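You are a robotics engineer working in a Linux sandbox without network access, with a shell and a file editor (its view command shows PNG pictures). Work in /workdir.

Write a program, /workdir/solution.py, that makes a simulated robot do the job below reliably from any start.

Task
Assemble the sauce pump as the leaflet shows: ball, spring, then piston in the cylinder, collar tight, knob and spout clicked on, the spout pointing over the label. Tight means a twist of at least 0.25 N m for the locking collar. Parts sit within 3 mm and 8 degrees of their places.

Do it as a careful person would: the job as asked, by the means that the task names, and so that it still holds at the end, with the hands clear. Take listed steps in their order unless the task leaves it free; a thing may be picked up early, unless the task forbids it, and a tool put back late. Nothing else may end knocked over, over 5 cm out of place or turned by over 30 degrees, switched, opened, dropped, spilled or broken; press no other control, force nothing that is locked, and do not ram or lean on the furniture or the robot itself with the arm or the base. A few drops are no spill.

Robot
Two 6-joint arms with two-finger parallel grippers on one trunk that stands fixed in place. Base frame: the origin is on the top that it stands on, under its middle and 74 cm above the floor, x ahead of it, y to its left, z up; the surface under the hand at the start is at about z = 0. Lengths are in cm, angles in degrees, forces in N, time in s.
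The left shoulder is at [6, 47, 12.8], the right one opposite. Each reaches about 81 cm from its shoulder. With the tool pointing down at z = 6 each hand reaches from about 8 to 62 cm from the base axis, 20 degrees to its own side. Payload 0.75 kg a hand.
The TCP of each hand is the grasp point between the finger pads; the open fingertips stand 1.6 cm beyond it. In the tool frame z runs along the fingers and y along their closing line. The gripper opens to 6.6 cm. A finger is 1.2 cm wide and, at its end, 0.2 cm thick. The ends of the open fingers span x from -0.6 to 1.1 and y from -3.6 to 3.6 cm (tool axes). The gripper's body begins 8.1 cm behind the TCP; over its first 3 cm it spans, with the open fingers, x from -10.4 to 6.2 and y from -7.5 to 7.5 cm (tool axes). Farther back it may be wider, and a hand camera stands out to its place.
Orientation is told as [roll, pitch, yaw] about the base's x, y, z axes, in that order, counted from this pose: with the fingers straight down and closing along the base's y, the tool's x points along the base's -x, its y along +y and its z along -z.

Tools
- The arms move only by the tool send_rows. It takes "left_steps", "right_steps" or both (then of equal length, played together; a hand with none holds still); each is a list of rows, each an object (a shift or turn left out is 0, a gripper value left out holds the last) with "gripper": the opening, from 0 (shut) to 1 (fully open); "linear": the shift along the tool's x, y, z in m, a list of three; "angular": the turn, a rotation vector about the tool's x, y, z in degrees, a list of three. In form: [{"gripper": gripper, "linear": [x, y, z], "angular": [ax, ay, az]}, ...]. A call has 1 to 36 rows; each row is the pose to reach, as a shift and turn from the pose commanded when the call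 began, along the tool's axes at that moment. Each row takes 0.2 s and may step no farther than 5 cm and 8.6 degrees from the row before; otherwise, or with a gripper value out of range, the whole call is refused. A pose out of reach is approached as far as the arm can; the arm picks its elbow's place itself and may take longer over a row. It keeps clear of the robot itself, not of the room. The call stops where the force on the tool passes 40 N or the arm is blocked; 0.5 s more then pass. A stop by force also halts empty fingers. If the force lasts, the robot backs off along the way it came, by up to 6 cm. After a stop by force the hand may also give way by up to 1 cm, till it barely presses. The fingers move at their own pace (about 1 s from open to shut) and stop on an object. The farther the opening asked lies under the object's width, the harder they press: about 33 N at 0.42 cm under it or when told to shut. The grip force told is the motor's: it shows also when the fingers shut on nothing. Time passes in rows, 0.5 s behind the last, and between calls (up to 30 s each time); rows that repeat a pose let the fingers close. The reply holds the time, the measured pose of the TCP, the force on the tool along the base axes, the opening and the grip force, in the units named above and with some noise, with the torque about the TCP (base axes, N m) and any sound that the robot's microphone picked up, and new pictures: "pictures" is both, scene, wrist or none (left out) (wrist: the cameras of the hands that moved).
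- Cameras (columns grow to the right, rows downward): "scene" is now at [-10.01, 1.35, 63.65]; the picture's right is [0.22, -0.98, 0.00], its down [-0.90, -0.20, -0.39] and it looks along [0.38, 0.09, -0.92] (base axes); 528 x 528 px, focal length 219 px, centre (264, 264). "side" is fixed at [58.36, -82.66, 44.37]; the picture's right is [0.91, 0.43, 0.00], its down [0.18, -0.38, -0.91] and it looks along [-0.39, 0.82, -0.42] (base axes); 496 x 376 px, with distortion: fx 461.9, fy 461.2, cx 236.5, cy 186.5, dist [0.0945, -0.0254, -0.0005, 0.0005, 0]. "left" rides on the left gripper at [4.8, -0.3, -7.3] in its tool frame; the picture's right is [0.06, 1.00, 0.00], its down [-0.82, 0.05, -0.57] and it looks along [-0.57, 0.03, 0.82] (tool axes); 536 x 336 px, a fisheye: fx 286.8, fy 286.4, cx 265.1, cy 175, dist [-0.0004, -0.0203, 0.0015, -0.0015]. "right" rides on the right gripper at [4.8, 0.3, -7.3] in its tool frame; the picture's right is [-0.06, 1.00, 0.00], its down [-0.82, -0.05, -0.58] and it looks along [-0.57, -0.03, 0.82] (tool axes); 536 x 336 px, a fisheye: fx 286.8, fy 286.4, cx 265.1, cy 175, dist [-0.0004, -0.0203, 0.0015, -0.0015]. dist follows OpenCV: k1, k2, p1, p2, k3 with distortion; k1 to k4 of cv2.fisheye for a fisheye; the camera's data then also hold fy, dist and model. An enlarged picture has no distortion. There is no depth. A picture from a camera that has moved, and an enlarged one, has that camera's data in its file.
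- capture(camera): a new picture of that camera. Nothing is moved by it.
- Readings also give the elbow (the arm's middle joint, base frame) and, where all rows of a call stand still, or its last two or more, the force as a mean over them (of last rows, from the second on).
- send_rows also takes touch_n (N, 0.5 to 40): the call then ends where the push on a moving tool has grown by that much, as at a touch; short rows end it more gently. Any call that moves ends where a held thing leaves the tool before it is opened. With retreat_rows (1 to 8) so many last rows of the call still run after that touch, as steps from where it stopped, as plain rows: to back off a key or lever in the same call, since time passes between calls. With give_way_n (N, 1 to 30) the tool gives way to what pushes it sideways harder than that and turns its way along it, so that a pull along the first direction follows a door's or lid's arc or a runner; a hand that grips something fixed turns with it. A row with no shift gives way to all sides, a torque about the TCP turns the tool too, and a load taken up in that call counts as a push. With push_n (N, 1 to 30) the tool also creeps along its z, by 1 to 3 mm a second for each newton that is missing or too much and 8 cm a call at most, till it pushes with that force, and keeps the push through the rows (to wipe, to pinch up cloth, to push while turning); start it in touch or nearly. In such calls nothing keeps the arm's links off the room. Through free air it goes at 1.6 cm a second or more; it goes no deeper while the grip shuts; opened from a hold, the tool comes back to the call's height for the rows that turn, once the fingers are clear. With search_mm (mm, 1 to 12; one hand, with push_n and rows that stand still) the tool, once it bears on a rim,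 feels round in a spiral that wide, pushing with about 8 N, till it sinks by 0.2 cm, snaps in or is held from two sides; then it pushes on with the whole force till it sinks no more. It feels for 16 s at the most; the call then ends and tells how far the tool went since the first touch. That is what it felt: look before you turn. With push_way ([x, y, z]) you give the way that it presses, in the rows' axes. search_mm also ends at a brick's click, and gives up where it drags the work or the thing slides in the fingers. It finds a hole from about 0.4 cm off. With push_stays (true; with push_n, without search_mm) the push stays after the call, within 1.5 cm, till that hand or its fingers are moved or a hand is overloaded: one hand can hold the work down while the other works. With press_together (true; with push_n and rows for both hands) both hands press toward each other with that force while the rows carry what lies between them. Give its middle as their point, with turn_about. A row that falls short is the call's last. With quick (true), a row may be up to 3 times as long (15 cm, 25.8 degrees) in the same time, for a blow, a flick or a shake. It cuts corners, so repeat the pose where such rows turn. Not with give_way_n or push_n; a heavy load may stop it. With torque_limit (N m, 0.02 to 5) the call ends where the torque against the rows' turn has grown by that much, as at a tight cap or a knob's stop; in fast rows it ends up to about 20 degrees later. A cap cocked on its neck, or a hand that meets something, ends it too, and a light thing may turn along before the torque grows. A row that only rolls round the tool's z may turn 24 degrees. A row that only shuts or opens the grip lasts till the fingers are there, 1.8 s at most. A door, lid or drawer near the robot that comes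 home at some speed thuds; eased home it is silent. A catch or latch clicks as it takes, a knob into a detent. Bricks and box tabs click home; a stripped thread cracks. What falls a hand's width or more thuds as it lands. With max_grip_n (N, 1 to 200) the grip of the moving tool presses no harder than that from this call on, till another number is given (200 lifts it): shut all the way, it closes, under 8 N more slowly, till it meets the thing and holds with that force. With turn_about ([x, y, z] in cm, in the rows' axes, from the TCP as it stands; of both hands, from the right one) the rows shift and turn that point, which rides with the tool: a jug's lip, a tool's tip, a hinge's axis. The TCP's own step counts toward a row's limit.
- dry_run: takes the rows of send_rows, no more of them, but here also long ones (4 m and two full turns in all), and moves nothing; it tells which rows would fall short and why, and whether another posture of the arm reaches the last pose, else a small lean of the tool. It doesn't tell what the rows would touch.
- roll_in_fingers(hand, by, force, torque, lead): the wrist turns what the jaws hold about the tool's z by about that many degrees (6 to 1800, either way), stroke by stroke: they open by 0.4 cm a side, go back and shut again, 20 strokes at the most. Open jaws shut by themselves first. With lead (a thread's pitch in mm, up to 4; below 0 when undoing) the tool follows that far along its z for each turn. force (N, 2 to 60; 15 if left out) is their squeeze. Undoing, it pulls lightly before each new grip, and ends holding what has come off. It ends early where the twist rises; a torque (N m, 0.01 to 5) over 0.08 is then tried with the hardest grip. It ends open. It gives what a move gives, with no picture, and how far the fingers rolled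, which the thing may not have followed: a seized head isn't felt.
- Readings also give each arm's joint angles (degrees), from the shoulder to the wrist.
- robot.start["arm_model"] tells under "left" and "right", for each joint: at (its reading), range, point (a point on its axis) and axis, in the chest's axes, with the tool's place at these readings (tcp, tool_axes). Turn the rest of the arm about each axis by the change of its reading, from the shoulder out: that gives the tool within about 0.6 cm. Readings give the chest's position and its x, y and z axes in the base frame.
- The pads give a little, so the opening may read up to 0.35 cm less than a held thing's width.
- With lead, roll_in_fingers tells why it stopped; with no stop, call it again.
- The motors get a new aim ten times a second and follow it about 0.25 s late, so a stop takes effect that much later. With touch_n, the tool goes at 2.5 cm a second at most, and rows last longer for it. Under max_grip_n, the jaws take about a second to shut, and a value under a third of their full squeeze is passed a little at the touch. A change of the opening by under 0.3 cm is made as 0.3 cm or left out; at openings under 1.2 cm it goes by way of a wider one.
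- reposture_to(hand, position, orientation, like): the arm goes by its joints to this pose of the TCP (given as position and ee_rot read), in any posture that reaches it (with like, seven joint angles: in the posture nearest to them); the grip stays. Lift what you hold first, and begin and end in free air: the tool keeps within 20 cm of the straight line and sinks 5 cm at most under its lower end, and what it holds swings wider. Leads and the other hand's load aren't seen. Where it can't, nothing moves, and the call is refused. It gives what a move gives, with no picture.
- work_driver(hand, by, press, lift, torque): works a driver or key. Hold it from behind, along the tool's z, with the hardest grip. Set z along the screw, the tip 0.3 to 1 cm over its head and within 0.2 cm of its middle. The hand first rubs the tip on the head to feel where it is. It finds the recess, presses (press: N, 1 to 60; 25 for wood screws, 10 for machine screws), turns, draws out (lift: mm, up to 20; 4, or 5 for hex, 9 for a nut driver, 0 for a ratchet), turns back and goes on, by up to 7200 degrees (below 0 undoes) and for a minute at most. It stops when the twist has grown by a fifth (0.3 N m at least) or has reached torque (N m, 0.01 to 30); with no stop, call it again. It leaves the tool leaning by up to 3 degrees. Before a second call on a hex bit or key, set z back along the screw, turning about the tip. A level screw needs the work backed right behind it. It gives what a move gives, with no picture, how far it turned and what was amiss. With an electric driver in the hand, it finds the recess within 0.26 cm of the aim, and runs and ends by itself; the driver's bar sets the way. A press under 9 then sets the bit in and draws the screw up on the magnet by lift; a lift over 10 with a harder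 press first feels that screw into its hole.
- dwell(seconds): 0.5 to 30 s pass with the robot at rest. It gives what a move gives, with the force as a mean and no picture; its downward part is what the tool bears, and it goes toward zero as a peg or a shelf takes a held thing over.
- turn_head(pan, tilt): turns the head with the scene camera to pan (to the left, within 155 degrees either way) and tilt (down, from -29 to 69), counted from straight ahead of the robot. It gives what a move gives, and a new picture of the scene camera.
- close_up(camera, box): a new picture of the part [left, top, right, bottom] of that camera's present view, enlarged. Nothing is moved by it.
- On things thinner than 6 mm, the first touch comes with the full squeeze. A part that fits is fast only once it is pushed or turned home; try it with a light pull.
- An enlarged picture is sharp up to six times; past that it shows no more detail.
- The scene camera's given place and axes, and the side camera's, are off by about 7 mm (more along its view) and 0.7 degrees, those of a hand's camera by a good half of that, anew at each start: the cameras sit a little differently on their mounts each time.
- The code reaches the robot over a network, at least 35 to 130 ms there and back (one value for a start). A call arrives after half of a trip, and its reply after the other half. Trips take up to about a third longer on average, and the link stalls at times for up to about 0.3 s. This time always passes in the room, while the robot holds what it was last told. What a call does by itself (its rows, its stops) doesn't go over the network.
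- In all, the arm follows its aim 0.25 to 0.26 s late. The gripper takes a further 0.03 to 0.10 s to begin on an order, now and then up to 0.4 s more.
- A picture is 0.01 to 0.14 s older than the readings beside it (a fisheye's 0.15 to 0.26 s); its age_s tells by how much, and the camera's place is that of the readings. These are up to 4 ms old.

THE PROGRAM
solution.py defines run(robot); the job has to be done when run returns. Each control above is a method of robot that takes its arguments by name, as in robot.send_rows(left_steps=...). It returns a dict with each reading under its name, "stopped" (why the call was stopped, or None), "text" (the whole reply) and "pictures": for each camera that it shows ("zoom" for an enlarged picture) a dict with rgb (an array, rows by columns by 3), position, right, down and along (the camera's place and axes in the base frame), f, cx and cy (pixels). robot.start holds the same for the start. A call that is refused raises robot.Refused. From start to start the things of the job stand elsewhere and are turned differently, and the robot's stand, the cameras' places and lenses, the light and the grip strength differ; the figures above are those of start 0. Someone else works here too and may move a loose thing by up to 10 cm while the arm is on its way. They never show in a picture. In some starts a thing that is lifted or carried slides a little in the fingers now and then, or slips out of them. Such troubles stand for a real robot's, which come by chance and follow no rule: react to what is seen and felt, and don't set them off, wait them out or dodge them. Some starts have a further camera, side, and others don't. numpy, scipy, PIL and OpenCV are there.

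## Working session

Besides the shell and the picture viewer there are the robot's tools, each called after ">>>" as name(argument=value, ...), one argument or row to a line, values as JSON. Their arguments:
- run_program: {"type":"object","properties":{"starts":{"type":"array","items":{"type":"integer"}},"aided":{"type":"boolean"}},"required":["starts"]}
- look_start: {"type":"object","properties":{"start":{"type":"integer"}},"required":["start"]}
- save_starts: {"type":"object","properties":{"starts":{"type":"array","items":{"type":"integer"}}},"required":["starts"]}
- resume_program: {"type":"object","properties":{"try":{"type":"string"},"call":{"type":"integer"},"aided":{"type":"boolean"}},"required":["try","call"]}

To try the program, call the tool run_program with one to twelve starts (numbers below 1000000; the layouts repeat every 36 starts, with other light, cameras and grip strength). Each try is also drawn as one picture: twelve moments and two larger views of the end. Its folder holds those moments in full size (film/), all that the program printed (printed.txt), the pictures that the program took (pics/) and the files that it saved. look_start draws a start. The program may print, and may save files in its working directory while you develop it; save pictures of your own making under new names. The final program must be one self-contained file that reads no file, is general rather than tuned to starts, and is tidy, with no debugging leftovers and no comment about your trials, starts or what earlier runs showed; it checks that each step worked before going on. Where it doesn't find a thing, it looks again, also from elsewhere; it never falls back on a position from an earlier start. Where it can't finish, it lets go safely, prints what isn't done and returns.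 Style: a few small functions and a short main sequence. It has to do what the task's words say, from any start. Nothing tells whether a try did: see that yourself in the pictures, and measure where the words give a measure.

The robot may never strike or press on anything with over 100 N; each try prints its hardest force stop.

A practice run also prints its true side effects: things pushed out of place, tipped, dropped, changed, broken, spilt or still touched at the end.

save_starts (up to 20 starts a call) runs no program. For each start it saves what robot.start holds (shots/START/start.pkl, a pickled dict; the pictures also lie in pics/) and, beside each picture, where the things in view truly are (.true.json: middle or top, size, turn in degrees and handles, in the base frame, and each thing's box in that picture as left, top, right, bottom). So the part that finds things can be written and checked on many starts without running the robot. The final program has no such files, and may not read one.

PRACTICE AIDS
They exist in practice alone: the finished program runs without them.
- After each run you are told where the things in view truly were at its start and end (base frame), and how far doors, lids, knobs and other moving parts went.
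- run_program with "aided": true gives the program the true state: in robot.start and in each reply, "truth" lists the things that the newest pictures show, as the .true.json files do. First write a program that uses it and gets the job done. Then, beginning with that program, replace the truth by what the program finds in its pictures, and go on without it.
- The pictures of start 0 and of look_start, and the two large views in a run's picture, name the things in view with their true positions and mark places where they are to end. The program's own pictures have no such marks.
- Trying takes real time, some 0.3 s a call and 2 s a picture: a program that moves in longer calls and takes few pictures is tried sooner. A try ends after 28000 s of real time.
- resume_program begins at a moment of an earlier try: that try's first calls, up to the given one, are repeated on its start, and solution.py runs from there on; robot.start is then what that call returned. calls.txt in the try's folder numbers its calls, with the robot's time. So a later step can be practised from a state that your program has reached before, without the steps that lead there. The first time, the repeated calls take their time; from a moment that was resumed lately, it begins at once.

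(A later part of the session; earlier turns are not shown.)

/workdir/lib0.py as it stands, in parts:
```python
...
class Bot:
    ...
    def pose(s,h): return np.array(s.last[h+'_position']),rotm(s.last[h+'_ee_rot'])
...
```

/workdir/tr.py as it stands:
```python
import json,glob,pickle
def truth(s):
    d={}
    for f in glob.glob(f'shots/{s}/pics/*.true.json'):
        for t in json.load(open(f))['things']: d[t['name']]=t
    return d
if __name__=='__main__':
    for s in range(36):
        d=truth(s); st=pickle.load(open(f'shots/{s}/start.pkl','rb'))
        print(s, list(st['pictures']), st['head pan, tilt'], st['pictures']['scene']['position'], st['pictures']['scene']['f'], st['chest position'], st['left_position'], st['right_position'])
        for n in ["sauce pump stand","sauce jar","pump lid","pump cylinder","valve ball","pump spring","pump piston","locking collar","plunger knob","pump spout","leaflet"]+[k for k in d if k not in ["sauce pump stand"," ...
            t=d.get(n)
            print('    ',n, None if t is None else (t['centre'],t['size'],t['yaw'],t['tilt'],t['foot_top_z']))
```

```bash
mkdir -p /workdir/src; cd /workdir; cp runs/007_start0/geo.pkl geo0.pkl; cat > src/00_head.py <<'E'
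"""Assemble the sauce pump: jar, lid, cylinder, ball, spring, piston, collar, knob, spout.

Every part has an edge model that is fitted to the pictures of the head and hand cameras.  The fit tells
where the part is, where the hand truly is and how the part sits in the fingers.  Lengths are in cm.
"""
import itertools

import cv2
import numpy as np
from scipy.spatial import ConvexHull
from scipy.spatial.transform import Rotation

# ---------------------------------------------------------------- frames

UP = np.array([0.0, 0.0, 1.0])
TOOL_DOWN = np.diag([-1.0, 1.0, -1.0])


def unit(v):
    v = np.asarray(v, float)
    return v / (np.linalg.norm(v, axis=-1, keepdims=True) + 1e-12)


def turn(x=0.0, y=0.0, z=0.0):
    """Rotation matrix of a rotation vector in degrees."""
    return Rotation.from_rotvec([x, y, z], degrees=True).as_matrix()


def turn_of(R):
    return Rotation.from_matrix(R).as_rotvec(degrees=True)


def frame(p=(0, 0, 0), R=None):
    T = np.eye(4)
    T[:3, 3] = p
    if R is not None:
        T[:3, :3] = R
    return T


def inv(T):
    return frame(-T[:3, :3].T @ T[:3, 3], T[:3, :3].T)


def apply(T, P):
    return np.asarray(P, float) @ T[:3, :3].T + T[:3, 3]


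def nudged(T, d):
    """T shifted by d[:3] and turned about its own origin by d[3:] (base axes, degrees)."""
    return frame(T[:3, 3] + d[:3], turn(*d[3:]) @ T[:3, :3])


def offset(A, B):
    """The nudge that takes A to B."""
    return np.r_[B[:3, 3] - A[:3, 3], turn_of(B[:3, :3] @ A[:3, :3].T)]


def raised(T, dz):
    return frame(dz * UP) @ T


def yaw_of(T):
    return np.degrees(np.arctan2(T[1, 0], T[0, 0]))


def angle(a, b):
    return np.degrees(np.arccos(np.clip(unit(a) @ unit(b), -1, 1)))


def wrap(a, period=360):
    return (a + period / 2) % period - period / 2

E
cat > src/10_shapes.py <<'E'

# ---------------------------------------------------------------- shapes


class Lathe:
    """An (r, z) profile swept round a vertical axis, or round a rectangle of half sides `core`."""
    CELL = 0.02

    def __init__(self, profile, at=(0, 0), core=(0, 0), rims=None):
        self.profile, self.at, self.core = np.array(profile, float), np.r_[at, 0.0], np.r_[core, 0.0]
        self.rims = [i for i in (range(len(profile)) if rims is None else rims) if profile[i][0] > 0]
        self.low = self.profile.min(0) - 0.1
        cells = np.rint((self.profile - self.low) / self.CELL).astype(np.int32)
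        grid = cv2.fillPoly(np.zeros(cells.max(0)[::-1] + 5, np.uint8), [cells], 1)
        if self.profile[:, 0].min() == 0:
            grid[:, :5] = grid[:, 6:7]
        self.grid = cv2.erode(grid, np.ones((3, 3), np.uint8)).astype(bool)
        half = self.core + np.array([1, 1, 0]) * self.profile[:, 0].max()
        self.box = self.at + np.array([-half + self.profile[:, 1].min() * UP, half + self.profile[:, 1].max() * UP])

    def ring(self, r, z, count):
        """Points evenly spread round the shape at one profile point, with their outward directions."""
        a = np.radians(np.concatenate([np.linspace(q, q + 90, 31) for q in range(0, 360, 90)] + [[360]]))
        corner = np.repeat([[1, 1, 0], [-1, 1, 0], [-1, -1, 0], [1, -1, 0], [1, 1, 0]], 31, 0)[:len(a)]
        P = self.at + corner * self.core + np.c_[r * np.cos(a), r * np.sin(a), np.full(len(a), z)]
        run = np.r_[0, np.cumsum(np.linalg.norm(np.diff(P, axis=0), axis=1) + 1e-9)]
        s = (np.arange(count) + 0.5) * run[-1] / count
        a = np.interp(s, run, a)
        return np.column_stack([np.interp(s, run, c) for c in P.T]), np.c_[np.cos(a), np.sin(a), 0 * a]

    def edges(self, eye, step):
        """Points and directions of the rims, and of the walls' outlines as seen from `eye`."""
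        for r, z in self.profile[self.rims]:
            P, out = self.ring(r, z, max(12, int((2 * np.pi * r + 4 * self.core.sum()) / step)))
            yield P, np.cross(UP, out)
        for (r, z), (r2, z2) in zip(self.profile, self.profile[1:]):
            if z2 - z < 0.35 or min(r, r2) == 0:
                continue
            P, out = self.ring(r, z, 360)
            facing = np.sum((out * (z2 - z) - UP * (r2 - r)) * (eye - P), 1) > 0
            share = (np.arange(n := max(2, int((z2 - z) / step))) + 0.5)[:, None] / n
            for i in np.flatnonzero(facing != np.roll(facing, 1)):
                along = out[i] * (r2 - r) + UP * (z2 - z)
                yield P[i] + share * along, np.tile(unit(along), (n, 1))

    def holds(self, P):
        r = np.linalg.norm(np.maximum(np.abs(P[:, :2] - self.at[:2]) - self.core[:2], 0), axis=1)
        i = np.clip(np.rint((np.c_[r, P[:, 2]] - self.low) / self.CELL), 0, np.array(self.grid.shape[::-1]) - 1)
        return self.grid[i[:, 1].astype(int), i[:, 0].astype(int)]


class Tube:
    """A round tube along a path."""

    def __init__(self, path, radius):
        path = np.array(path, float)
        self.run = np.r_[0, np.cumsum(np.linalg.norm(np.diff(path, axis=0), axis=1))]
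        self.path, self.radius = path, radius
        self.box = np.array([path.min(0) - radius, path.max(0) + radius])
        self.tree = cKDTree(self.points(0.05))

    def points(self, step):
        return np.column_stack([np.interp(np.arange(step / 2, self.run[-1], step), self.run, c) for c in self.path.T])

    def edges(self, eye, step):
        P = self.points(step)
        along = unit(np.gradient(P, axis=0))
        side = np.cross(along, unit(eye - P))
        keep = np.linalg.norm(side, axis=1) > 0.4
        for sign in (1, -1):
            yield (P + sign * self.radius * unit(side))[keep], along[keep]

    def holds(self, P):
        return np.isfinite(self.tree.query(P, distance_upper_bound=0.9 * self.radius)[0])


class Block:
    """The convex hull of some corners, with the edges `lines` (pairs of corners) to fit."""

    def __init__(self, corners, lines=()):
        self.corners, self.lines = np.array(corners, float), lines
        self.planes = np.unique(ConvexHull(self.corners).equations.round(5), axis=0)
        self.box = np.array([self.corners.min(0), self.corners.max(0)])

    def edges(self, eye, step):
        for i, j in self.lines:
            along = self.corners[j] - self.corners[i]
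            share = (np.arange(n := max(3, int(np.linalg.norm(along) / step))) + 0.5)[:, None] / n
            yield self.corners[i] + share * along, np.tile(unit(along), (n, 1))

    def holds(self, P):
        return (P @ self.planes[:, :3].T + self.planes[:, 3]).max(1) < -0.02


def hides(solid, P, eye, step=0.08):
    """Which of the points P the solid hides from `eye` (all in the solid's frame)."""
    way = unit(eye - P) + 1e-9
    a, b = (solid.box[0] - P) / way, (solid.box[1] - P) / way
    near = np.maximum(np.minimum(a, b).max(1), 0.05)
    far = np.minimum(np.maximum(a, b).min(1), np.linalg.norm(eye - P, axis=1))
    counts = np.maximum(np.ceil((far - near) / step), 0).astype(int)
    ray = np.repeat(np.arange(len(P)), counts)
    depth = near[ray] + step * (np.arange(len(ray)) - np.repeat(np.cumsum(counts) - counts, counts))
    hidden = np.zeros(len(P), bool)
    hidden[ray[solid.holds(P[ray] + depth[:, None] * way[ray])]] = True
    return hidden

E
sed -i 's/from scipy.spatial import ConvexHull/from scipy.spatial import ConvexHull, cKDTree/' src/00_head.py
cat > src/20_fit.py <<'E'

# ---------------------------------------------------------------- fitting models to pictures


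class Body:
    """Solids at a pose.  `spread` is the covariance of a nudge of it; None holds it fixed to its parent."""

    def __init__(self, name, solids, T, spread=None, parent=None, step=0.25):
        self.name, self.solids, self.local, self.parent = name, solids, T, parent
        self.spread, self.step = spread, step
        self.match, self.seen = 0.0, 0

    @property
    def T(self):
        return self.local if self.parent is None else self.parent.T @ self.local

    @T.setter
    def T(self, T):
        self.local = T if self.parent is None else inv(self.parent.T) @ T

    @property
    def p(self):
        return self.T[:3, 3]

    def chain(self):
        return ([] if self.spread is None else [self]) + ([] if self.parent is None else self.parent.chain())

    def outline(self, eye, others=(), step=None):
        """Points and directions (base frame) of the edges that can be seen from `eye`."""
        T = self.T
        found = [e for solid in self.solids for e in solid.edges(apply(inv(T), eye), step or self.step)]
        P, along = apply(T, np.vstack([e[0] for e in found])), np.vstack([e[1] for e in found]) @ T[:3, :3].T
        for body in [self] + [b for b in others if b is not self]:
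            back = inv(body.T)
            for solid in body.solids:
                keep = ~hides(solid, apply(back, P), apply(back, eye))
                P, along = P[keep], along[keep]
        return P, along


def spread(shift, tilt, R=None):
    """Covariance of a nudge from its standard deviations along and about the axes R."""
    axes = np.kron(np.eye(2), np.eye(3) if R is None else R)
    return axes @ np.diag(np.r_[np.broadcast_to(shift, 3), np.broadcast_to(tilt, 3)] ** 2 + 1e-8) @ axes.T


class View:
    """A picture.  Its camera rides on the body `mount`, at the pose `local`."""

    def __init__(self, picture, mount, local):
        self.picture, self.mount, self.local = picture, mount, local
        self.rgb = picture["rgb"]
        self.smooth = cv2.GaussianBlur(self.rgb.astype(np.float32), (0, 0), 0.8)
        self.size = np.array(self.rgb.shape[1::-1])

    @property
    def T(self):
        return self.mount.T @ self.local

    @property
    def eye(self):
        return self.T[:3, 3]

    def project(self, P):
        pic, Q = self.picture, apply(inv(self.T), P)
        xy = Q[..., :2] / np.maximum(Q[..., 2:], 1e-3)
        if pic.get("model") == "fisheye":
            r = np.linalg.norm(xy, axis=-1, keepdims=True) + 1e-9
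            t = np.arctan(r)
            xy = xy * t * (1 + sum(k * t ** (2 * i + 2) for i, k in enumerate(pic["dist"]))) / r
        return xy * [pic["f"], pic.get("fy", pic["f"])] + [pic["cx"] - 0.5, pic["cy"] - 0.5]

    def within(self, uv, margin=3):
        return np.all((uv > margin) & (uv < self.size - 1 - margin), -1)

    def colours(self, uv):
        flat = uv.reshape(len(uv), -1, 2).astype(np.float32)
        return cv2.remap(self.smooth, flat, None, cv2.INTER_LINEAR, borderMode=cv2.BORDER_REPLICATE).reshape(*uv.shape[:-1], 3)

    def trace(self, body, others=(), step=None):
        """The body's visible edge points, their pixels and their normals in the picture."""
        P, along = body.outline(self.eye, others, step)
        uv = self.project(P)
        way = unit(self.project(P + 0.01 * along) - uv)
        keep = self.within(uv)
        return P[keep], uv[keep], (way[:, ::-1] * [1, -1])[keep]

    def edges_near(self, uv, normal, reach, count=4):
        """Offsets along the normals (pixels) and strengths (0 to 1) of the strongest edges near each point."""
        steps = np.arange(-reach - 2, reach + 3.0)
        side = normal[:, ::-1] * [1, -1]
        grid = uv[:, None, None] + steps[:, None, None] * normal[:, None, None] + np.arange(-3, 4, 1.5)[:, None] * side[:, None, None]
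        colour = self.colours(grid).mean(2)
        slope = np.linalg.norm(colour[:, 2:] - colour[:, :-2], axis=2) / (colour[:, 1:-1].mean(2) + 60) * 100
        before, mid, after = slope[:, :-2], slope[:, 1:-1], slope[:, 2:]
        floor = max(2.5 * np.percentile(slope, 30), 1.5)
        strength = np.where((mid >= before) & (mid > after), mid ** 2 / (mid ** 2 + (2 * floor) ** 2), 0)
        place = steps[2:-2] + 0.5 * (before - after) / np.minimum(before - 2 * mid + after, -1e-6)
        best = np.argsort(-strength, 1)[:, :count]
        return np.take_along_axis(place, best, 1), np.take_along_axis(strength, best, 1)


def linearise(views, bodies, others, free, reach):
    """For all edge points: how a nudge of the free bodies moves them, and where edges lie near them (cm)."""
    found = []
    for view, (owner, body) in itertools.product(views, enumerate(bodies)):
        P, uv, normal = view.trace(body, [*bodies, *others])
        if len(P) < 4:
            continue
        slope = np.column_stack([np.sum((view.project(P + 0.01 * e) - uv) * normal, 1) for e in np.eye(3)]) / 0.01
        scale = np.linalg.norm(slope, axis=1, keepdims=True)
        J = np.zeros((len(P), 6 * len(free)))
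        for sign, chain in ((1, body.chain()), (-1, view.mount.chain())):
            for node in chain:
                k = 6 * free.index(node)
                J[:, k:k + 6] += sign * np.c_[slope, np.radians(np.cross(P - node.p, slope))] / scale
        place, strength = view.edges_near(uv, normal, int(np.clip(reach * np.median(scale), 3, 40)), 5)
        found.append((J, place / scale, strength, np.hypot(0.45 / scale[:, 0], 0.015), np.full(len(P), owner)))
    return [np.concatenate(column) for column in zip(*found)]


def fit(views, bodies, others=(), reach=0.6):
    """Moves the bodies, and the mounts of the cameras, till the models' edges lie on those in the pictures.

    Sets each body's `match` (the share of its visible edges that was found) and `seen` (their number), and
    returns the free bodies with the covariance of their nudges.
    """
    free = list(dict.fromkeys(node for b in [v.mount for v in views] + list(bodies) for node in b.chain()[::-1]))
    prior = block_diag(*[np.linalg.inv(node.spread) for node in free])
    moved, rng = np.zeros(len(prior)), np.random.default_rng(0)
    cover = np.linalg.inv(prior)
    for body in bodies:
        body.match, body.seen = 0.0, 0
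    for width, starts in ((reach, 40), (max(reach / 2.5, 0.15), 16), (0.12, 1)):
        terms = linearise(views, bodies, others, free, width)
        if not terms:
            break
        J, place, strength, noise, owner = terms
        wide = np.linalg.inv(prior + J.T @ J / len(J) * len(prior) / (0.5 * width) ** 2)
        d = rng.standard_normal((starts, len(prior))) @ np.linalg.cholesky(wide).T
        d[0] = 0
        for blur in width * np.array([0.3, 0.2, 0.12, 0.06, 0.03, 0, 0] if starts > 1 else [0.2, 0.1, 0, 0, 0]):
            sigma = np.hypot(noise, blur)
            miss = place - (d @ J.T)[:, :, None]
            like = strength * np.exp(-0.5 * (miss / (1.5 * sigma[:, None])) ** 2)
            weight = like / (like.sum(2, keepdims=True) + 0.15) / (8 * sigma[:, None] ** 2)
            H = (J.T * weight.sum(2)[:, None]) @ J + prior
            d += np.linalg.solve(H, ((weight * miss).sum(2) @ J - (d + moved) @ prior)[..., None])[..., 0]
        best = np.argmax(like.max(2).sum(1) / 4 - 0.5 * np.sum((d + moved) @ prior * (d + moved), 1))
        for k, node in reversed(list(enumerate(free))):
            node.T = nudged(node.T, d[best, 6 * k:6 * k + 6])
        moved, cover = moved + d[best], np.linalg.inv(H[best])
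        for k, body in enumerate(bodies):
            body.seen = int(np.sum(owner == k))
            body.match = float(like[best].max(1)[owner == k].sum() / max(body.seen, 1))
    return free, cover

E
sed -i 's/^from scipy.spatial import ConvexHull, cKDTree/from scipy.linalg import block_diag\n&/' src/00_head.py
cat > src/15_models.py <<'E'

def arc(centre, radius, start, end):
    a = np.radians(np.linspace(start, end, 10))
    return np.c_[0 * a, centre[0] + radius * np.cos(a), centre[1] + radius * np.sin(a)]


def helix(radius, turns, bottom, top):
    a = np.linspace(0, 2 * np.pi * turns, 400)
    return np.c_[radius * np.cos(a), radius * np.sin(a), np.linspace(bottom, top, len(a))]


MODELS = {
    "stand": [Lathe([(0, 0), (1.7, 0), (1.7, 0.3), (1.9, 0.3), (1.9, 1.3), (1.9, 8.5), (1.7, 8.5), (1.7, 1.3), (0, 1.3)], core=(3.5, 5.3), rims=[3, 4, 5, 6])],
    "jar": [Lathe([(0, 0), (1.3, 0), (1.5, 0.3), (1.5, 8.6), (1.35, 8.6), (1.35, 0.3), (0, 0.3)], core=(3.5, 5.3), rims=[2, 3, 4])],
    "lid": [Lathe([(0, 0), (1.2, 0), (1.3, 0.6), (1.7, 0.6), (1.7, 0.8), (0, 0.8)], core=(3.5, 5.3), rims=[4]),
            Lathe([(1.6, 0.8), (2.05, 0.8), (2.05, 3.0), (1.95, 3.1), (1.7, 3.1), (1.6, 3.0)], at=(0, -1.0), rims=[1, 2, 5]),
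            Lathe([(0.6, 0.8), (1.0, 0.8), (1.0, 1.9), (0.7, 1.9), (0.6, 1.8)], at=(0, 4.0), rims=[1, 2, 4])],
    "cylinder": [Lathe([(0, 0), (1.2, 0), (1.5, 0.3), (1.5, 9.6), (1.8, 9.6), (1.8, 10.8), (1.3, 10.8), (1.1, 10.6), (1.1, 1), (0, 1)], rims=[2, 4, 5, 6, 7])],
    "piston": [Lathe([(0, 0), (0.9, 0), (1.05, 0.15), (1.05, 0.55), (1.05, 0.85), (1.05, 1.4), (0.5, 1.4), (0.5, 7.65), (0.38, 7.8), (0, 7.8)], rims=[2, 3, 4, 5, 6, 7, 8])],
    "spring": [Tube(helix(0.95, 9, 0.08, 4.72), 0.08)],
    "collar": [Lathe([(2.1, 0), (2.45, 0), (2.45, 2.6), (2.25, 2.8), (0.6, 2.8), (0.6, 2.4), (2.1, 2.4)], rims=[1, 2, 3, 4])],
    "knob": [Lathe([(0, 0), (0.9, 0), (0.9, 1.2), (2.0, 1.2), (2.0, 2.3), (1.6, 2.7), (0, 2.7)], rims=[1, 3, 4, 5])],
}

E
cat > dev.py <<'E'
import glob,pickle,json,sys,os
def load(extra=''):
    src=''.join(open(f).read() for f in sorted(glob.glob('/workdir/src/[0-9]*.py')))
    open('/tmp/built.py','w').write(src)
    g={}; exec(compile(src,'/tmp/built.py','exec'),g); return g
globals().update({k:v for k,v in load().items() if not k.startswith('__')})
from PIL import Image
NAMES={'sauce pump stand':'stand','sauce jar':'jar','pump lid':'lid','pump cylinder':'cylinder','valve ball':'ball','pump spring':'spring','pump piston':'piston','locking collar':'collar','plunger knob':'knob','pump spout':'spout','leaflet':'leaflet'}
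def camT(pic):
    R=np.column_stack([pic['right'],pic['down'],pic['along']]); u,s,vt=np.linalg.svd(R)
    return frame(pic['position'],u@vt)
def overlay(view,bodies,others=(),scale=1,crop=False,step=None):
    im=cv2.resize(view.rgb,None,fx=scale,fy=scale,interpolation=cv2.INTER_CUBIC); U=[]
    for b in bodies:
        P,uv,n=view.trace(b,[*bodies,*others],step); U.append(uv)
        for u in (uv+0.5)*scale-0.5: cv2.circle(im,tuple(np.rint(u*16).astype(int).tolist()),12,(255,0,255),-1,cv2.LINE_AA,4)
    if crop and len(np.vstack(U)):
        U=np.vstack(U); a=np.maximum((U.min(0)-12)*scale,0).astype(int); b=((U.max(0)+12)*scale).astype(int); im=im[a[1]:b[1],a[0]:b[0]]
    return im
def tile(ims,cols=3,size=None,out='/workdir/v.png',labels=None):
    if size: ims=[cv2.resize(i,None,fx=size/max(i.shape[:2]),fy=size/max(i.shape[:2]),interpolation=cv2.INTER_AREA if max(i.shape[:2])>size else cv2.INTER_CUBIC) for i in ims]
    h=max(i.shape[0] for i in ims); w=max(i.shape[1] for i in ims); rows=(len(ims)+cols-1)//cols
    M=np.zeros((rows*h,cols*w,3),np.uint8)
    for k,i in enumerate(ims):
        M[k//cols*h:k//cols*h+i.shape[0],k%cols*w:k%cols*w+i.shape[1]]=i
        if labels: cv2.putText(M,str(labels[k]),(k%cols*w+3,k//cols*h+12),0,0.42,(255,255,0),1,cv2.LINE_AA)
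    Image.fromarray(M).save(out)
np.set_printoptions(precision=2,suppress=True,linewidth=170)
E
cat > g1.py <<'E'
from dev import *
D=pickle.load(open('geo0.pkl','rb'))
from tr import truth
tr={NAMES[k]:v for k,v in truth(0).items()}
ims=[];lab=[]
for i,d in enumerate(D):
    kind,n=d['tag'].split(' ',1); n=NAMES[n]
    if kind!='hand': continue
    ims.append(d['pic']['rgb']); lab.append(f'{i} {n}')
tile(ims,6,268,labels=lab)
E
python3 g1.py
```

```text
(no output)
```

View /workdir/v.png

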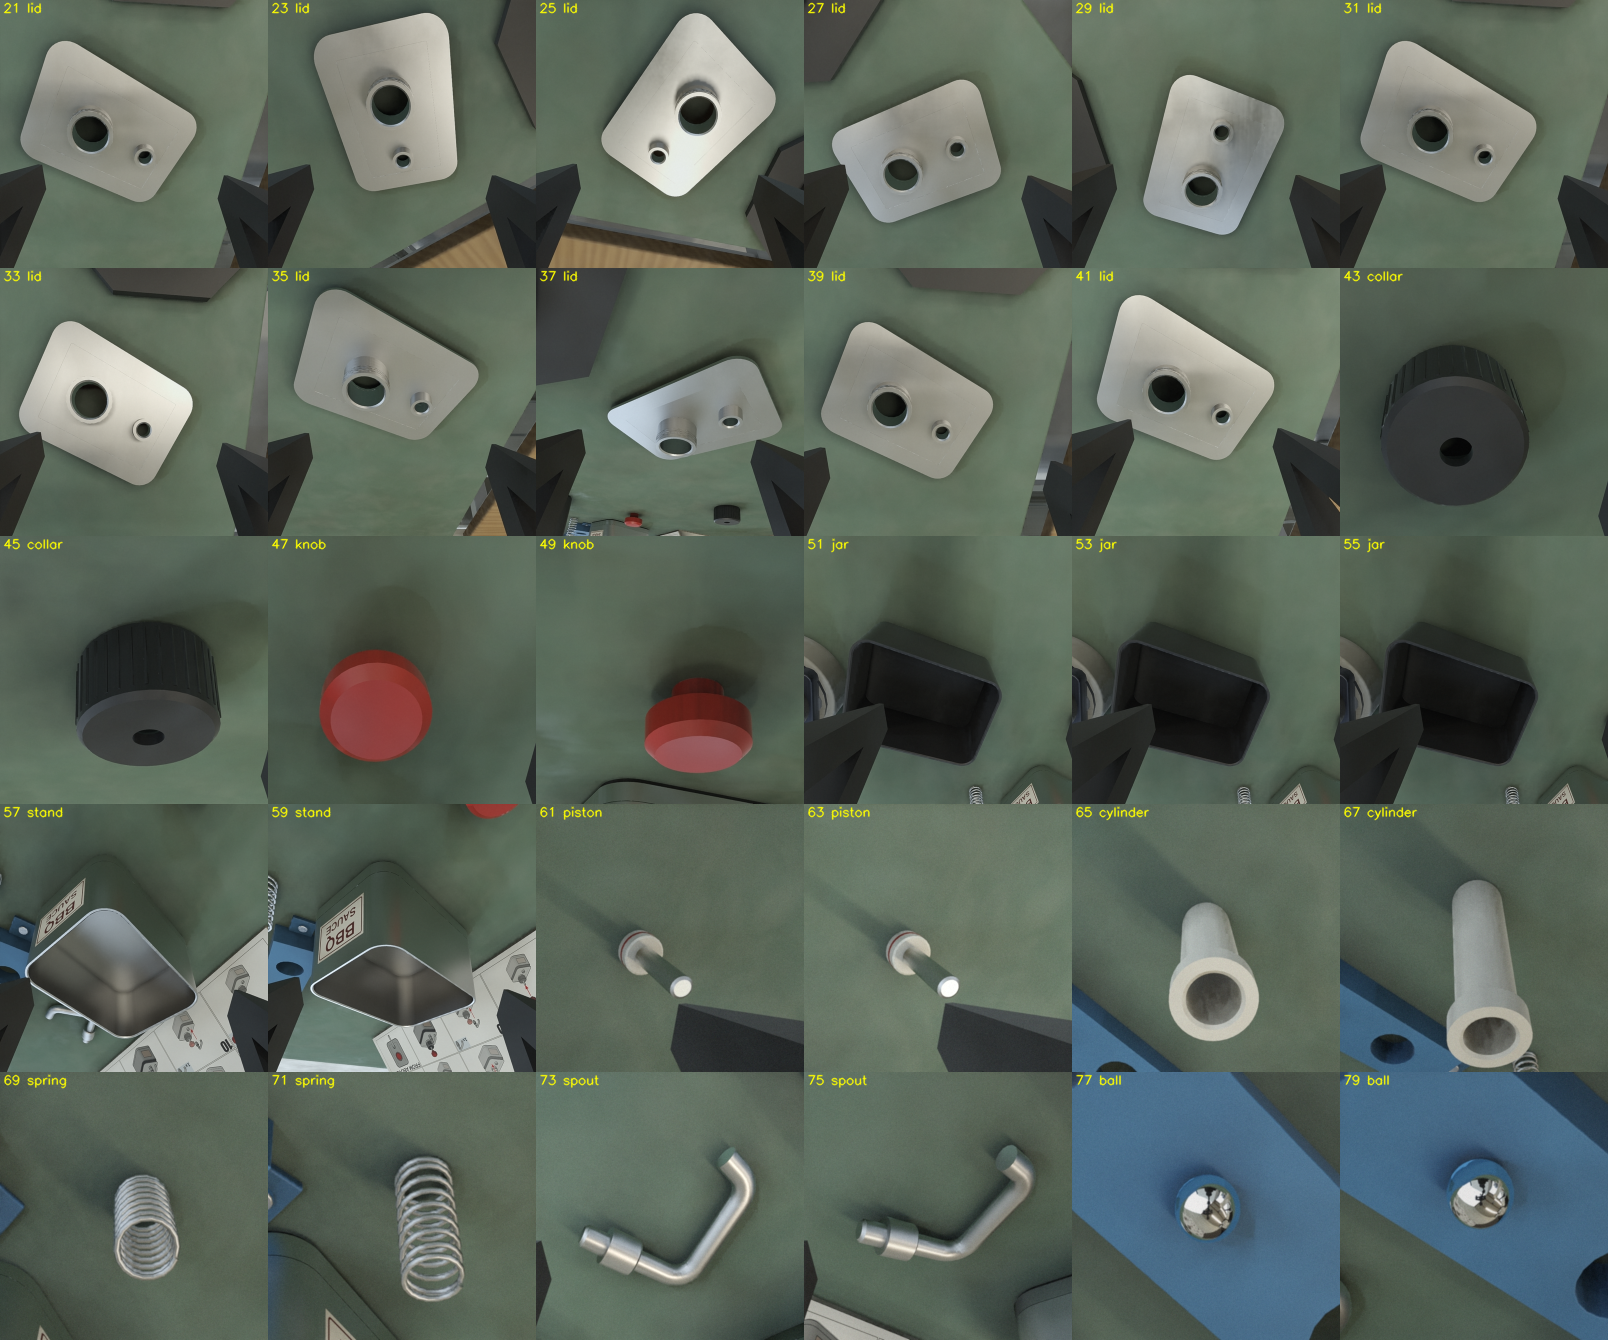

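```bash
cd /workdir; cat >> src/20_fit.py <<'E'

def edge_maps(view, shrink):
    """How strong an edge lies at each pixel of the shrunk picture, for eight directions of its normal."""
    small = cv2.resize(view.smooth, None, fx=1 / shrink, fy=1 / shrink, interpolation=cv2.INTER_AREA)
    level = (small.mean(2, keepdims=True) + 60) / 25
    gx, gy = cv2.Sobel(small, -1, 1, 0) / level, cv2.Sobel(small, -1, 0, 1) / level
    xx, xy, yy = (cv2.GaussianBlur(np.sum(a * b, 2), (0, 0), 0.7) for a, b in ((gx, gx), (gx, gy), (gy, gy)))
    floor = max(16 * np.percentile(xx + yy, 30), 25)
    maps = []
    for a in np.arange(8) * np.pi / 4:
        across = np.maximum((xx - yy) * np.cos(a) + 2 * xy * np.sin(a) - 0.4 * (xx + yy), 0)
        maps.append((across / (across + floor)).astype(np.float32))
    return maps


def shift_scores(maps, shrink, uv, normal, radius):
    """Mean edge strength under the points, for every shift of them by up to `radius` shrunk pixels."""
    bins = np.rint(np.arctan2(normal[:, 1], normal[:, 0]) * 8 / np.pi).astype(int) % 8
    cells = np.rint((uv + 0.5) / shrink - 0.5).astype(int)
    total, (rows, columns) = np.zeros((2 * radius + 1,) * 2, np.float32), maps[0].shape
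    for b, (u, v) in zip(bins.tolist(), cells.tolist()):
        left, top, right, bottom = max(u - radius, 0), max(v - radius, 0), min(u + radius + 1, columns), min(v + radius + 1, rows)
        if left < right and top < bottom:
            total[top - v + radius:bottom - v + radius, left - u + radius:right - u + radius] += maps[b][top:bottom, left:right]
    return total / max(len(uv), 1)


def slide(view, bodies, mover, others=(), radius=2.0):
    """Shifts `mover` (a body or the camera's mount) across the view till the bodies' edges roughly match."""
    P, uv, normal = (np.vstack(c) for c in zip(*[view.trace(b, [*bodies, *others]) for b in bodies]))
    if len(P) < 8:
        return
    per_cm = view.picture["f"] / np.mean((P - view.eye) @ view.T[:3, 2])
    shrink = max(1, int(round(0.12 * per_cm)))
    cells = int(radius * per_cm / shrink)
    scores = shift_scores(edge_maps(view, shrink), shrink, uv, normal, cells)
    shifts = (np.moveaxis(np.indices(scores.shape)[::-1], 0, -1) - cells) * shrink / per_cm
    best = np.argmax(scores - 0.05 * np.sum(shifts ** 2, -1) / radius ** 2)
    way = view.T[:3, :2] @ shifts.reshape(-1, 2)[best]
    mover.T = frame(-way if mover is view.mount else way) @ mover.T

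E
cat > geofit.py <<'E'
from dev import *
from scipy.optimize import least_squares
from tr import truth
def mkview(pic,sp):
    m=Body('cam',[],camT(pic),sp); return View(pic,m,np.eye(4))
def refine(build,x0,items,rounds=3,reach=0.4,pw=None,verbose=True):
    """items: list of (view, body). body pose free per item"""
    names=list(x0); x=np.array([x0[k] for k in names],float); xi=x.copy()
    for it in range(rounds):
        sol=build(**dict(zip(names,x))); obs=[]
        for v,b in items:
            b.solids=sol; fit([v],[b],reach=reach if it==0 else 0.2)
            P,uv,n=v.trace(b,(),0.12); sc=v.picture['f']/np.linalg.norm(b.p-v.eye)
            pl,st=v.edges_near(uv,n,max(3,int(sc*(0.2 if it==0 else 0.1))),4)
            like=st*np.exp(-0.5*(pl/(sc*(0.1 if it==0 else 0.05)+0.7))**2); k=like.argmax(1); ok=like.max(1)>0.3
            obs.append(((uv+n*pl[np.arange(len(k)),k][:,None])[ok],P[ok],sc))
        # linearise
        def curves(sol,v,T):
            f=[e for s in sol for e in s.edges(apply(inv(T),v.eye),0.03)]
            return apply(T,np.vstack([e[0] for e in f])),np.vstack([e[1] for e in f])@T[:3,:3].T
        def res(sol,v,T,o):
            P,a=curves(sol,v,T); i=cKDTree(P).query(o[1])[1]; uv=v.project(P[i]); w=unit(v.project(P[i]+0.01*a[i])-uv)
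            return np.sum((o[0]-uv)*w[:,::-1]*[1,-1],1)
        sols=[build(**dict(zip(names,x+0.01*e))) for e in np.eye(len(x))]
        rows=[];rs=[]
        for k,((v,b),o) in enumerate(zip(items,obs)):
            r=res(sol,v,b.T,o); J=np.zeros((len(r),len(x)+6*len(items)))
            for j,s in enumerate(sols): J[:,j]=(res(s,v,b.T,o)-r)/0.01
            for j in range(6): J[:,len(x)+6*k+j]=(res(sol,v,nudged(b.T,np.eye(6)[j]*(0.01 if j<3 else 0.1)),o)-r)/(0.01 if j<3 else 0.1)
            rows.append(J); rs.append(r)
        J=np.vstack(rows); r=np.concatenate(rs); ok=np.abs(J[:,:len(x)]).max(1)<400; J=J[ok]; r=r[ok]; d=np.zeros(J.shape[1])
        pr=np.r_[np.full(len(x),1/0.2**2),np.tile([1,1,1,0.3,0.3,0.3],len(items))]
        for _ in range(10):
            w=1/(1+((r+J@d)/0.7)**2); H=(J.T*w)@J+np.diag(pr); d=np.linalg.solve(H,-(J.T*w)@r)
        x=x+d[:len(x)]
        for k,(v,b) in enumerate(items): b.T=nudged(b.T,d[len(x)+6*k:len(x)+6*k+6])
        sd=np.sqrt(np.diag(np.linalg.inv(H)))
        if it==rounds-1: print(it,'mad px',round(np.median(np.abs(r+J@d)),2),' '.join(f'{n}={a:.3f}({s:.3f})' for n,a,s in zip(names,x,sd)))
    for v,b in items: b.solids=build(**dict(zip(names,x)))
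    print('match',[round(b.match,2) for v,b in items])
    return dict(zip(names,x))
def items_for(D,name,solids,start=0,kinds=('hand','side','scene'),T=None,skip=()):
    tr={NAMES[k]:v for k,v in truth(start).items()}[name]; out=[]
    for i,d in enumerate(D):
        kind,n=d['tag'].split(' ',1)
        if NAMES.get(n,n)!=name or kind not in kinds or i in skip: continue
        v=mkview(d['pic'],spread(0.7,4) if kind=='hand' else spread(0.7,0.7))
        b=Body(name,solids,frame([*tr['centre'][:2],0],turn(z=tr['yaw'])) if T is None else T.copy(),step=0.15)
        slide(v,[b],v.mount,radius=3.5); fit([v],[b],reach=0.7); out.append((v,b))
    return out
def show(items,cols=5,size=320): tile([overlay(v,[b],scale=3,crop=True,step=0.2) for v,b in items],cols,size)
E
cat > g2.py <<'E'
from geofit import *
D=pickle.load(open('geo0.pkl','rb'))
def lid(rc=1.7,zp=0.8,ny=1.0,rn=2.05,ri=1.6,py=-4.0,rp=1.0,rpi=0.6,zq=1.9,zt=3.0,L=7.0):
    return [Lathe([(0,0),(rc-0.5,0),(rc-0.4,zp-0.2),(rc,zp-0.2),(rc,zp),(0,zp)],core=(5.2-rc,L-rc),rims=[4]),
            Lathe([(ri,zp),(rn,zp),(rn,zt),(rn-0.1,3.1),(ri+0.1,3.1),(ri,zt)],at=(0,ny),rims=[1,5]),
            Lathe([(rpi,zp),(rp,zp),(rp,zq),(rpi+0.1,zq),(rpi,zq-0.1)],at=(0,py),rims=[1,4])]
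it=items_for(D,'lid',lid())
x=refine(lid,dict(rc=1.7,zp=0.8,ny=1.0,rn=2.05,ri=1.6,py=-4.0,rp=1.0,rpi=0.6,zq=1.9,L=7.0),it,4)
show(it)
for v,b in it:
    T0=camT(v.picture); Tt=frame([25.9,42.4,0],turn(z=153))@inv(b.T)@v.T
    print(offset(T0,Tt), 'tool axes',turn_of(T0[:3,:3].T@Tt[:3,:3]))
E
time python3 g2.py
```

```text
3 mad px 0.05 rc=1.838(0.006) zp=0.967(0.010) ny=1.341(0.006) rn=1.902(0.005) ri=1.589(0.003) py=-3.692(0.005) rp=0.961(0.004) rpi=0.668(0.004) zq=2.005(0.014) L=6.992(0.003)
match [0.62, 0.53, 0.67, 0.68, 0.47, 0.63, 0.65, 0.67, 0.75, 0.43, 0.66, 0.68, 0.66]
[ 0.95  0.38 -1.36 -0.29 -0.05  1.01] tool axes [ 0.05 -0.25 -1.02]
[ 3.47  2.98 -0.22 -0.47  0.71  1.45] tool axes [-0.12 -1.67  0.16]
[ 0.06  0.47 -0.33  4.92 -0.71 -1.12] tool axes [-1.02  3.32  3.72]
[ 0.08  0.17 -0.74  4.71 -0.75 -1.34] tool axes [-4.24  1.02  2.34]
[ 1.29  1.95 -0.03 -0.02  0.96  0.57] tool axes [-0.22  1.1   0.08]
[ 0.33  0.48  0.04  5.12  0.09 -1.19] tool axes [3.78 2.13 2.96]
[ 0.39  0.25  0.16  4.83 -0.04 -1.39] tool axes [ 4.8  -1.21  0.86]
[ 0.17  0.42 -0.37  5.07 -0.52 -1.19] tool axes [-0.84  3.42  3.87]
[-0.16  0.38 -0.24  4.68 -0.09 -1.83] tool axes [-0.41  4.03  2.97]
[ 1.64  0.52  1.2   4.62  0.06 -0.46] tool axes [-0.18  2.25  4.06]
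[-0.42 -0.27 -0.56  1.36  3.69 -2.84] tool axes [ 3.21 -3.4  -1.28]
[ 0.15  0.36 -0.42  4.87 -0.81  0.07] tool axes [-1.1   3.98  2.71]
[ 0.08  0.41 -0.26  4.86 -0.53 -2.  ] tool axes [-0.85  2.78  4.41]
real	0m8.496s
user	0m8.804s
sys	0m0.403s
```

View /workdir/v.png

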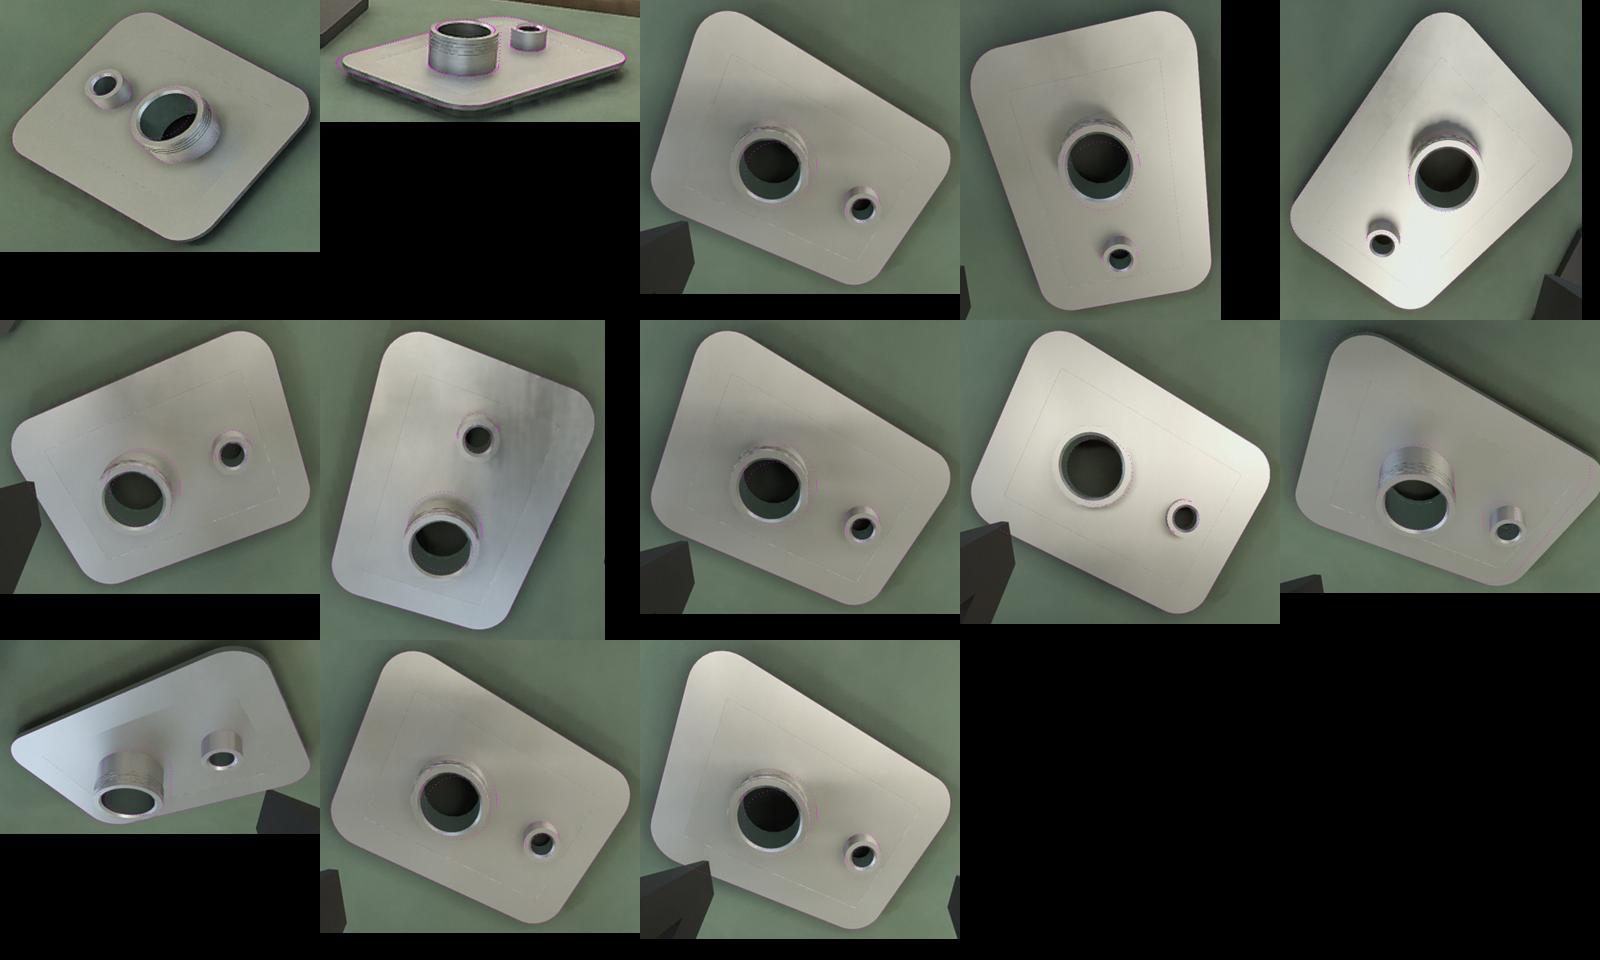

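```bash
cd /workdir; python3 - <<'E'
import re
s=open('dev.py').read()
s=s.replace('''def overlay(view,bodies,others=(),scale=1,crop=False,step=None):''','''def fitted(view,bodies,others=(),size=320,step=None,margin=0.08):
    U=[view.trace(b,[*bodies,*others],step)[1] for b in bodies]; A=np.vstack(U)
    if not len(A): return cv2.resize(view.rgb,(size,size))
    c=(A.min(0)+A.max(0))/2; k=size/(np.ptp(A,axis=0).max()*(1+2*margin)+6)
    M=np.array([[k,0,size/2-k*c[0]],[0,k,size/2-k*c[1]]]); im=cv2.warpAffine(view.rgb,M,(size,size),flags=cv2.INTER_CUBIC)
    for j,uv in enumerate(U):
        for u in uv*k+M[:,2]: cv2.circle(im,tuple(np.rint(u*16).astype(int).tolist()),6,[(255,0,255),(255,255,0),(0,255,255),(255,128,0)][j%4],-1,cv2.LINE_AA,4)
    return im
def overlay(view,bodies,others=(),scale=1,crop=False,step=None):''')
open('dev.py','w').write(s)
s=open('geofit.py').read()
s=s.replace("tile([overlay(v,[b],scale=3,crop=True,step=0.2) for v,b in items],cols,size)","tile([fitted(v,[b],size=size,step=step) for v,b in items],cols)").replace("size=320):","size=320,step=0.25):")
open('geofit.py','w').write(s)
E
cat > g2.py <<'E'
from geofit import *
D=pickle.load(open('geo0.pkl','rb'))
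out=[]
def lid(rc=1.85,zp=0.9,ny=1.6,rn=1.95,ri=1.6,py=-3.6,rp=0.96,rpi=0.62,zq=1.9,zt=3.0,L=7.0):
    return [Lathe([(0,0),(rc-0.5,0),(rc-0.4,zp-0.2),(rc,zp-0.2),(rc,zp),(0,zp)],core=(5.2-rc,L-rc),rims=[4]),
            Lathe([(ri,zp),(rn,zp),(rn,zt),(rn-0.1,3.1),(ri+0.1,3.1),(ri,zt)],at=(0,ny),rims=[1,5]),
            Lathe([(rpi,zp),(rp,zp),(rp,zq),(rpi+0.1,zq),(rpi,zq-0.1)],at=(0,py),rims=[1,4])]
it=items_for(D,'lid',lid())
x=refine(lid,dict(rc=1.85,zp=0.9,ny=1.6,rn=1.95,ri=1.6,py=-3.6,rp=0.96,rpi=0.62,zq=1.9),it,5); out+=[it[1],it[10],it[4]]
def collar(r=2.45,zc=2.6,rt=2.25,rh=0.6,zb=0):
    return [Lathe([(2.1,zb),(r,zb),(r,zc),(rt,2.8),(rh,2.8),(rh,2.4),(2.1,2.4)],rims=[1,2,3,4])]
it=items_for(D,'collar',collar()); refine(collar,dict(r=2.45,zc=2.6,rt=2.25,rh=0.6),it,4); out+=[it[1],it[3]]
def knob(rs=0.9,z1=1.2,z2=2.3,rt=1.6):
    return [Lathe([(0,0),(rs,0),(rs,z1),(2.0,z1),(2.0,z2),(rt,2.7),(0,2.7)],rims=[1,3,4,5])]
it=items_for(D,'knob',knob()); refine(knob,dict(rs=0.9,z1=1.2,z2=2.3,rt=1.6),it,4); out+=[it[0],it[3]]
def cyl(r=1.5,z0=0.3,zf=9.6,rc=1.3,rb=1.1,zb=10.6):
    return [Lathe([(0,0),(1.2,0),(r,z0),(r,zf),(1.8,zf),(1.8,10.8),(rc,10.8),(rb,zb),(rb,1),(0,1)],rims=[2,4,5,6,7])]
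it=items_for(D,'cylinder',cyl()); refine(cyl,dict(r=1.5,z0=0.3,zf=9.6,rc=1.3,rb=1.1,zb=10.6),it,4); out+=[it[1],it[3]]
def pis(R=1.05,z0=0.15,z1=0.55,z2=0.85,z3=1.4,r=0.5,z4=7.65,rt=0.38):
    return [Lathe([(0,0),(0.9,0),(R,z0),(R,z1),(R,z2),(R,z3),(r,z3),(r,z4),(rt,7.8),(0,7.8)],rims=[2,3,4,5,6,7,8])]
it=items_for(D,'piston',pis()); refine(pis,dict(R=1.05,z0=0.15,z1=0.55,z2=0.85,z3=1.4,r=0.5,z4=7.65,rt=0.38),it,4); out+=[it[1],it[2]]
def jar(rc=1.6,w=0.2,z0=0.3):
    return [Lathe([(0,0),(rc-0.2,0),(rc,z0),(rc,8.6),(rc-w,8.6),(rc-w,0.3),(0,0.3)],core=(5-rc,6.8-rc),rims=[2,3,4])]
it=items_for(D,'jar',jar()); refine(jar,dict(rc=1.6,w=0.2,z0=0.3),it,4); out+=[it[0],it[1]]
def stand(rc=2.0,w=0.2,z0=0.3,z1=1.3):
    return [Lathe([(0,0),(rc-0.2,0),(rc-0.2,z0),(rc,z0),(rc,z1),(rc,8.5),(rc-w,8.5),(rc-w,1.3),(0,1.3)],core=(5.4-rc,7.2-rc),rims=[3,4,5,6])]
it=items_for(D,'stand',stand()); refine(stand,dict(rc=2.0,w=0.2,z0=0.3,z1=1.3),it,4); out+=[it[1],it[3]]
show(out,5,320)
E
time python3 g2.py
```

```text
4 mad px 0.07 rc=1.839(0.005) zp=0.869(0.006) ny=1.794(0.003) rn=1.866(0.002) ri=1.564(0.002) py=-3.587(0.004) rp=0.987(0.003) rpi=0.594(0.003) zq=1.907(0.009)
match [0.72, 0.64, 0.76, 0.79, 0.82, 0.75, 0.75, 0.76, 0.89, 0.77, 0.78, 0.76, 0.75]
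3 mad px 0.21 r=2.521(0.004) zc=2.581(0.003) rt=2.324(0.004) rh=0.559(0.003)
match [0.64, 0.73, 0.82, 0.83]
3 mad px 0.11 rs=0.996(0.006) z1=1.287(0.005) z2=2.296(0.004) rt=1.600(0.002)
match [0.53, 0.13, 0.92, 0.92]
3 mad px 0.08 r=1.422(0.002) z0=0.132(0.028) zf=9.630(0.007) rc=1.264(0.003) rb=1.108(0.002) zb=10.641(0.005)
match [0.81, 0.92, 0.85, 0.81]
3 mad px 0.18 R=1.063(0.003) z0=0.246(0.042) z1=0.642(0.044) z2=0.796(0.037) z3=1.380(0.038) r=0.488(0.002) z4=7.646(0.011) rt=0.377(0.004)
match [0.53, 0.6, 0.6, 0.6]
3 mad px 0.24 rc=1.672(0.006) w=0.260(0.002) z0=0.444(0.015)
match [0.54, 0.59, 0.55, 0.57, 0.56]
3 mad px 0.23 rc=1.991(0.008) w=0.201(0.002) z0=0.308(0.006) z1=1.476(0.006)
match [0.52, 0.64, 0.47, 0.52]
real	0m19.972s
user	0m22.500s
sys	0m0.253s
```

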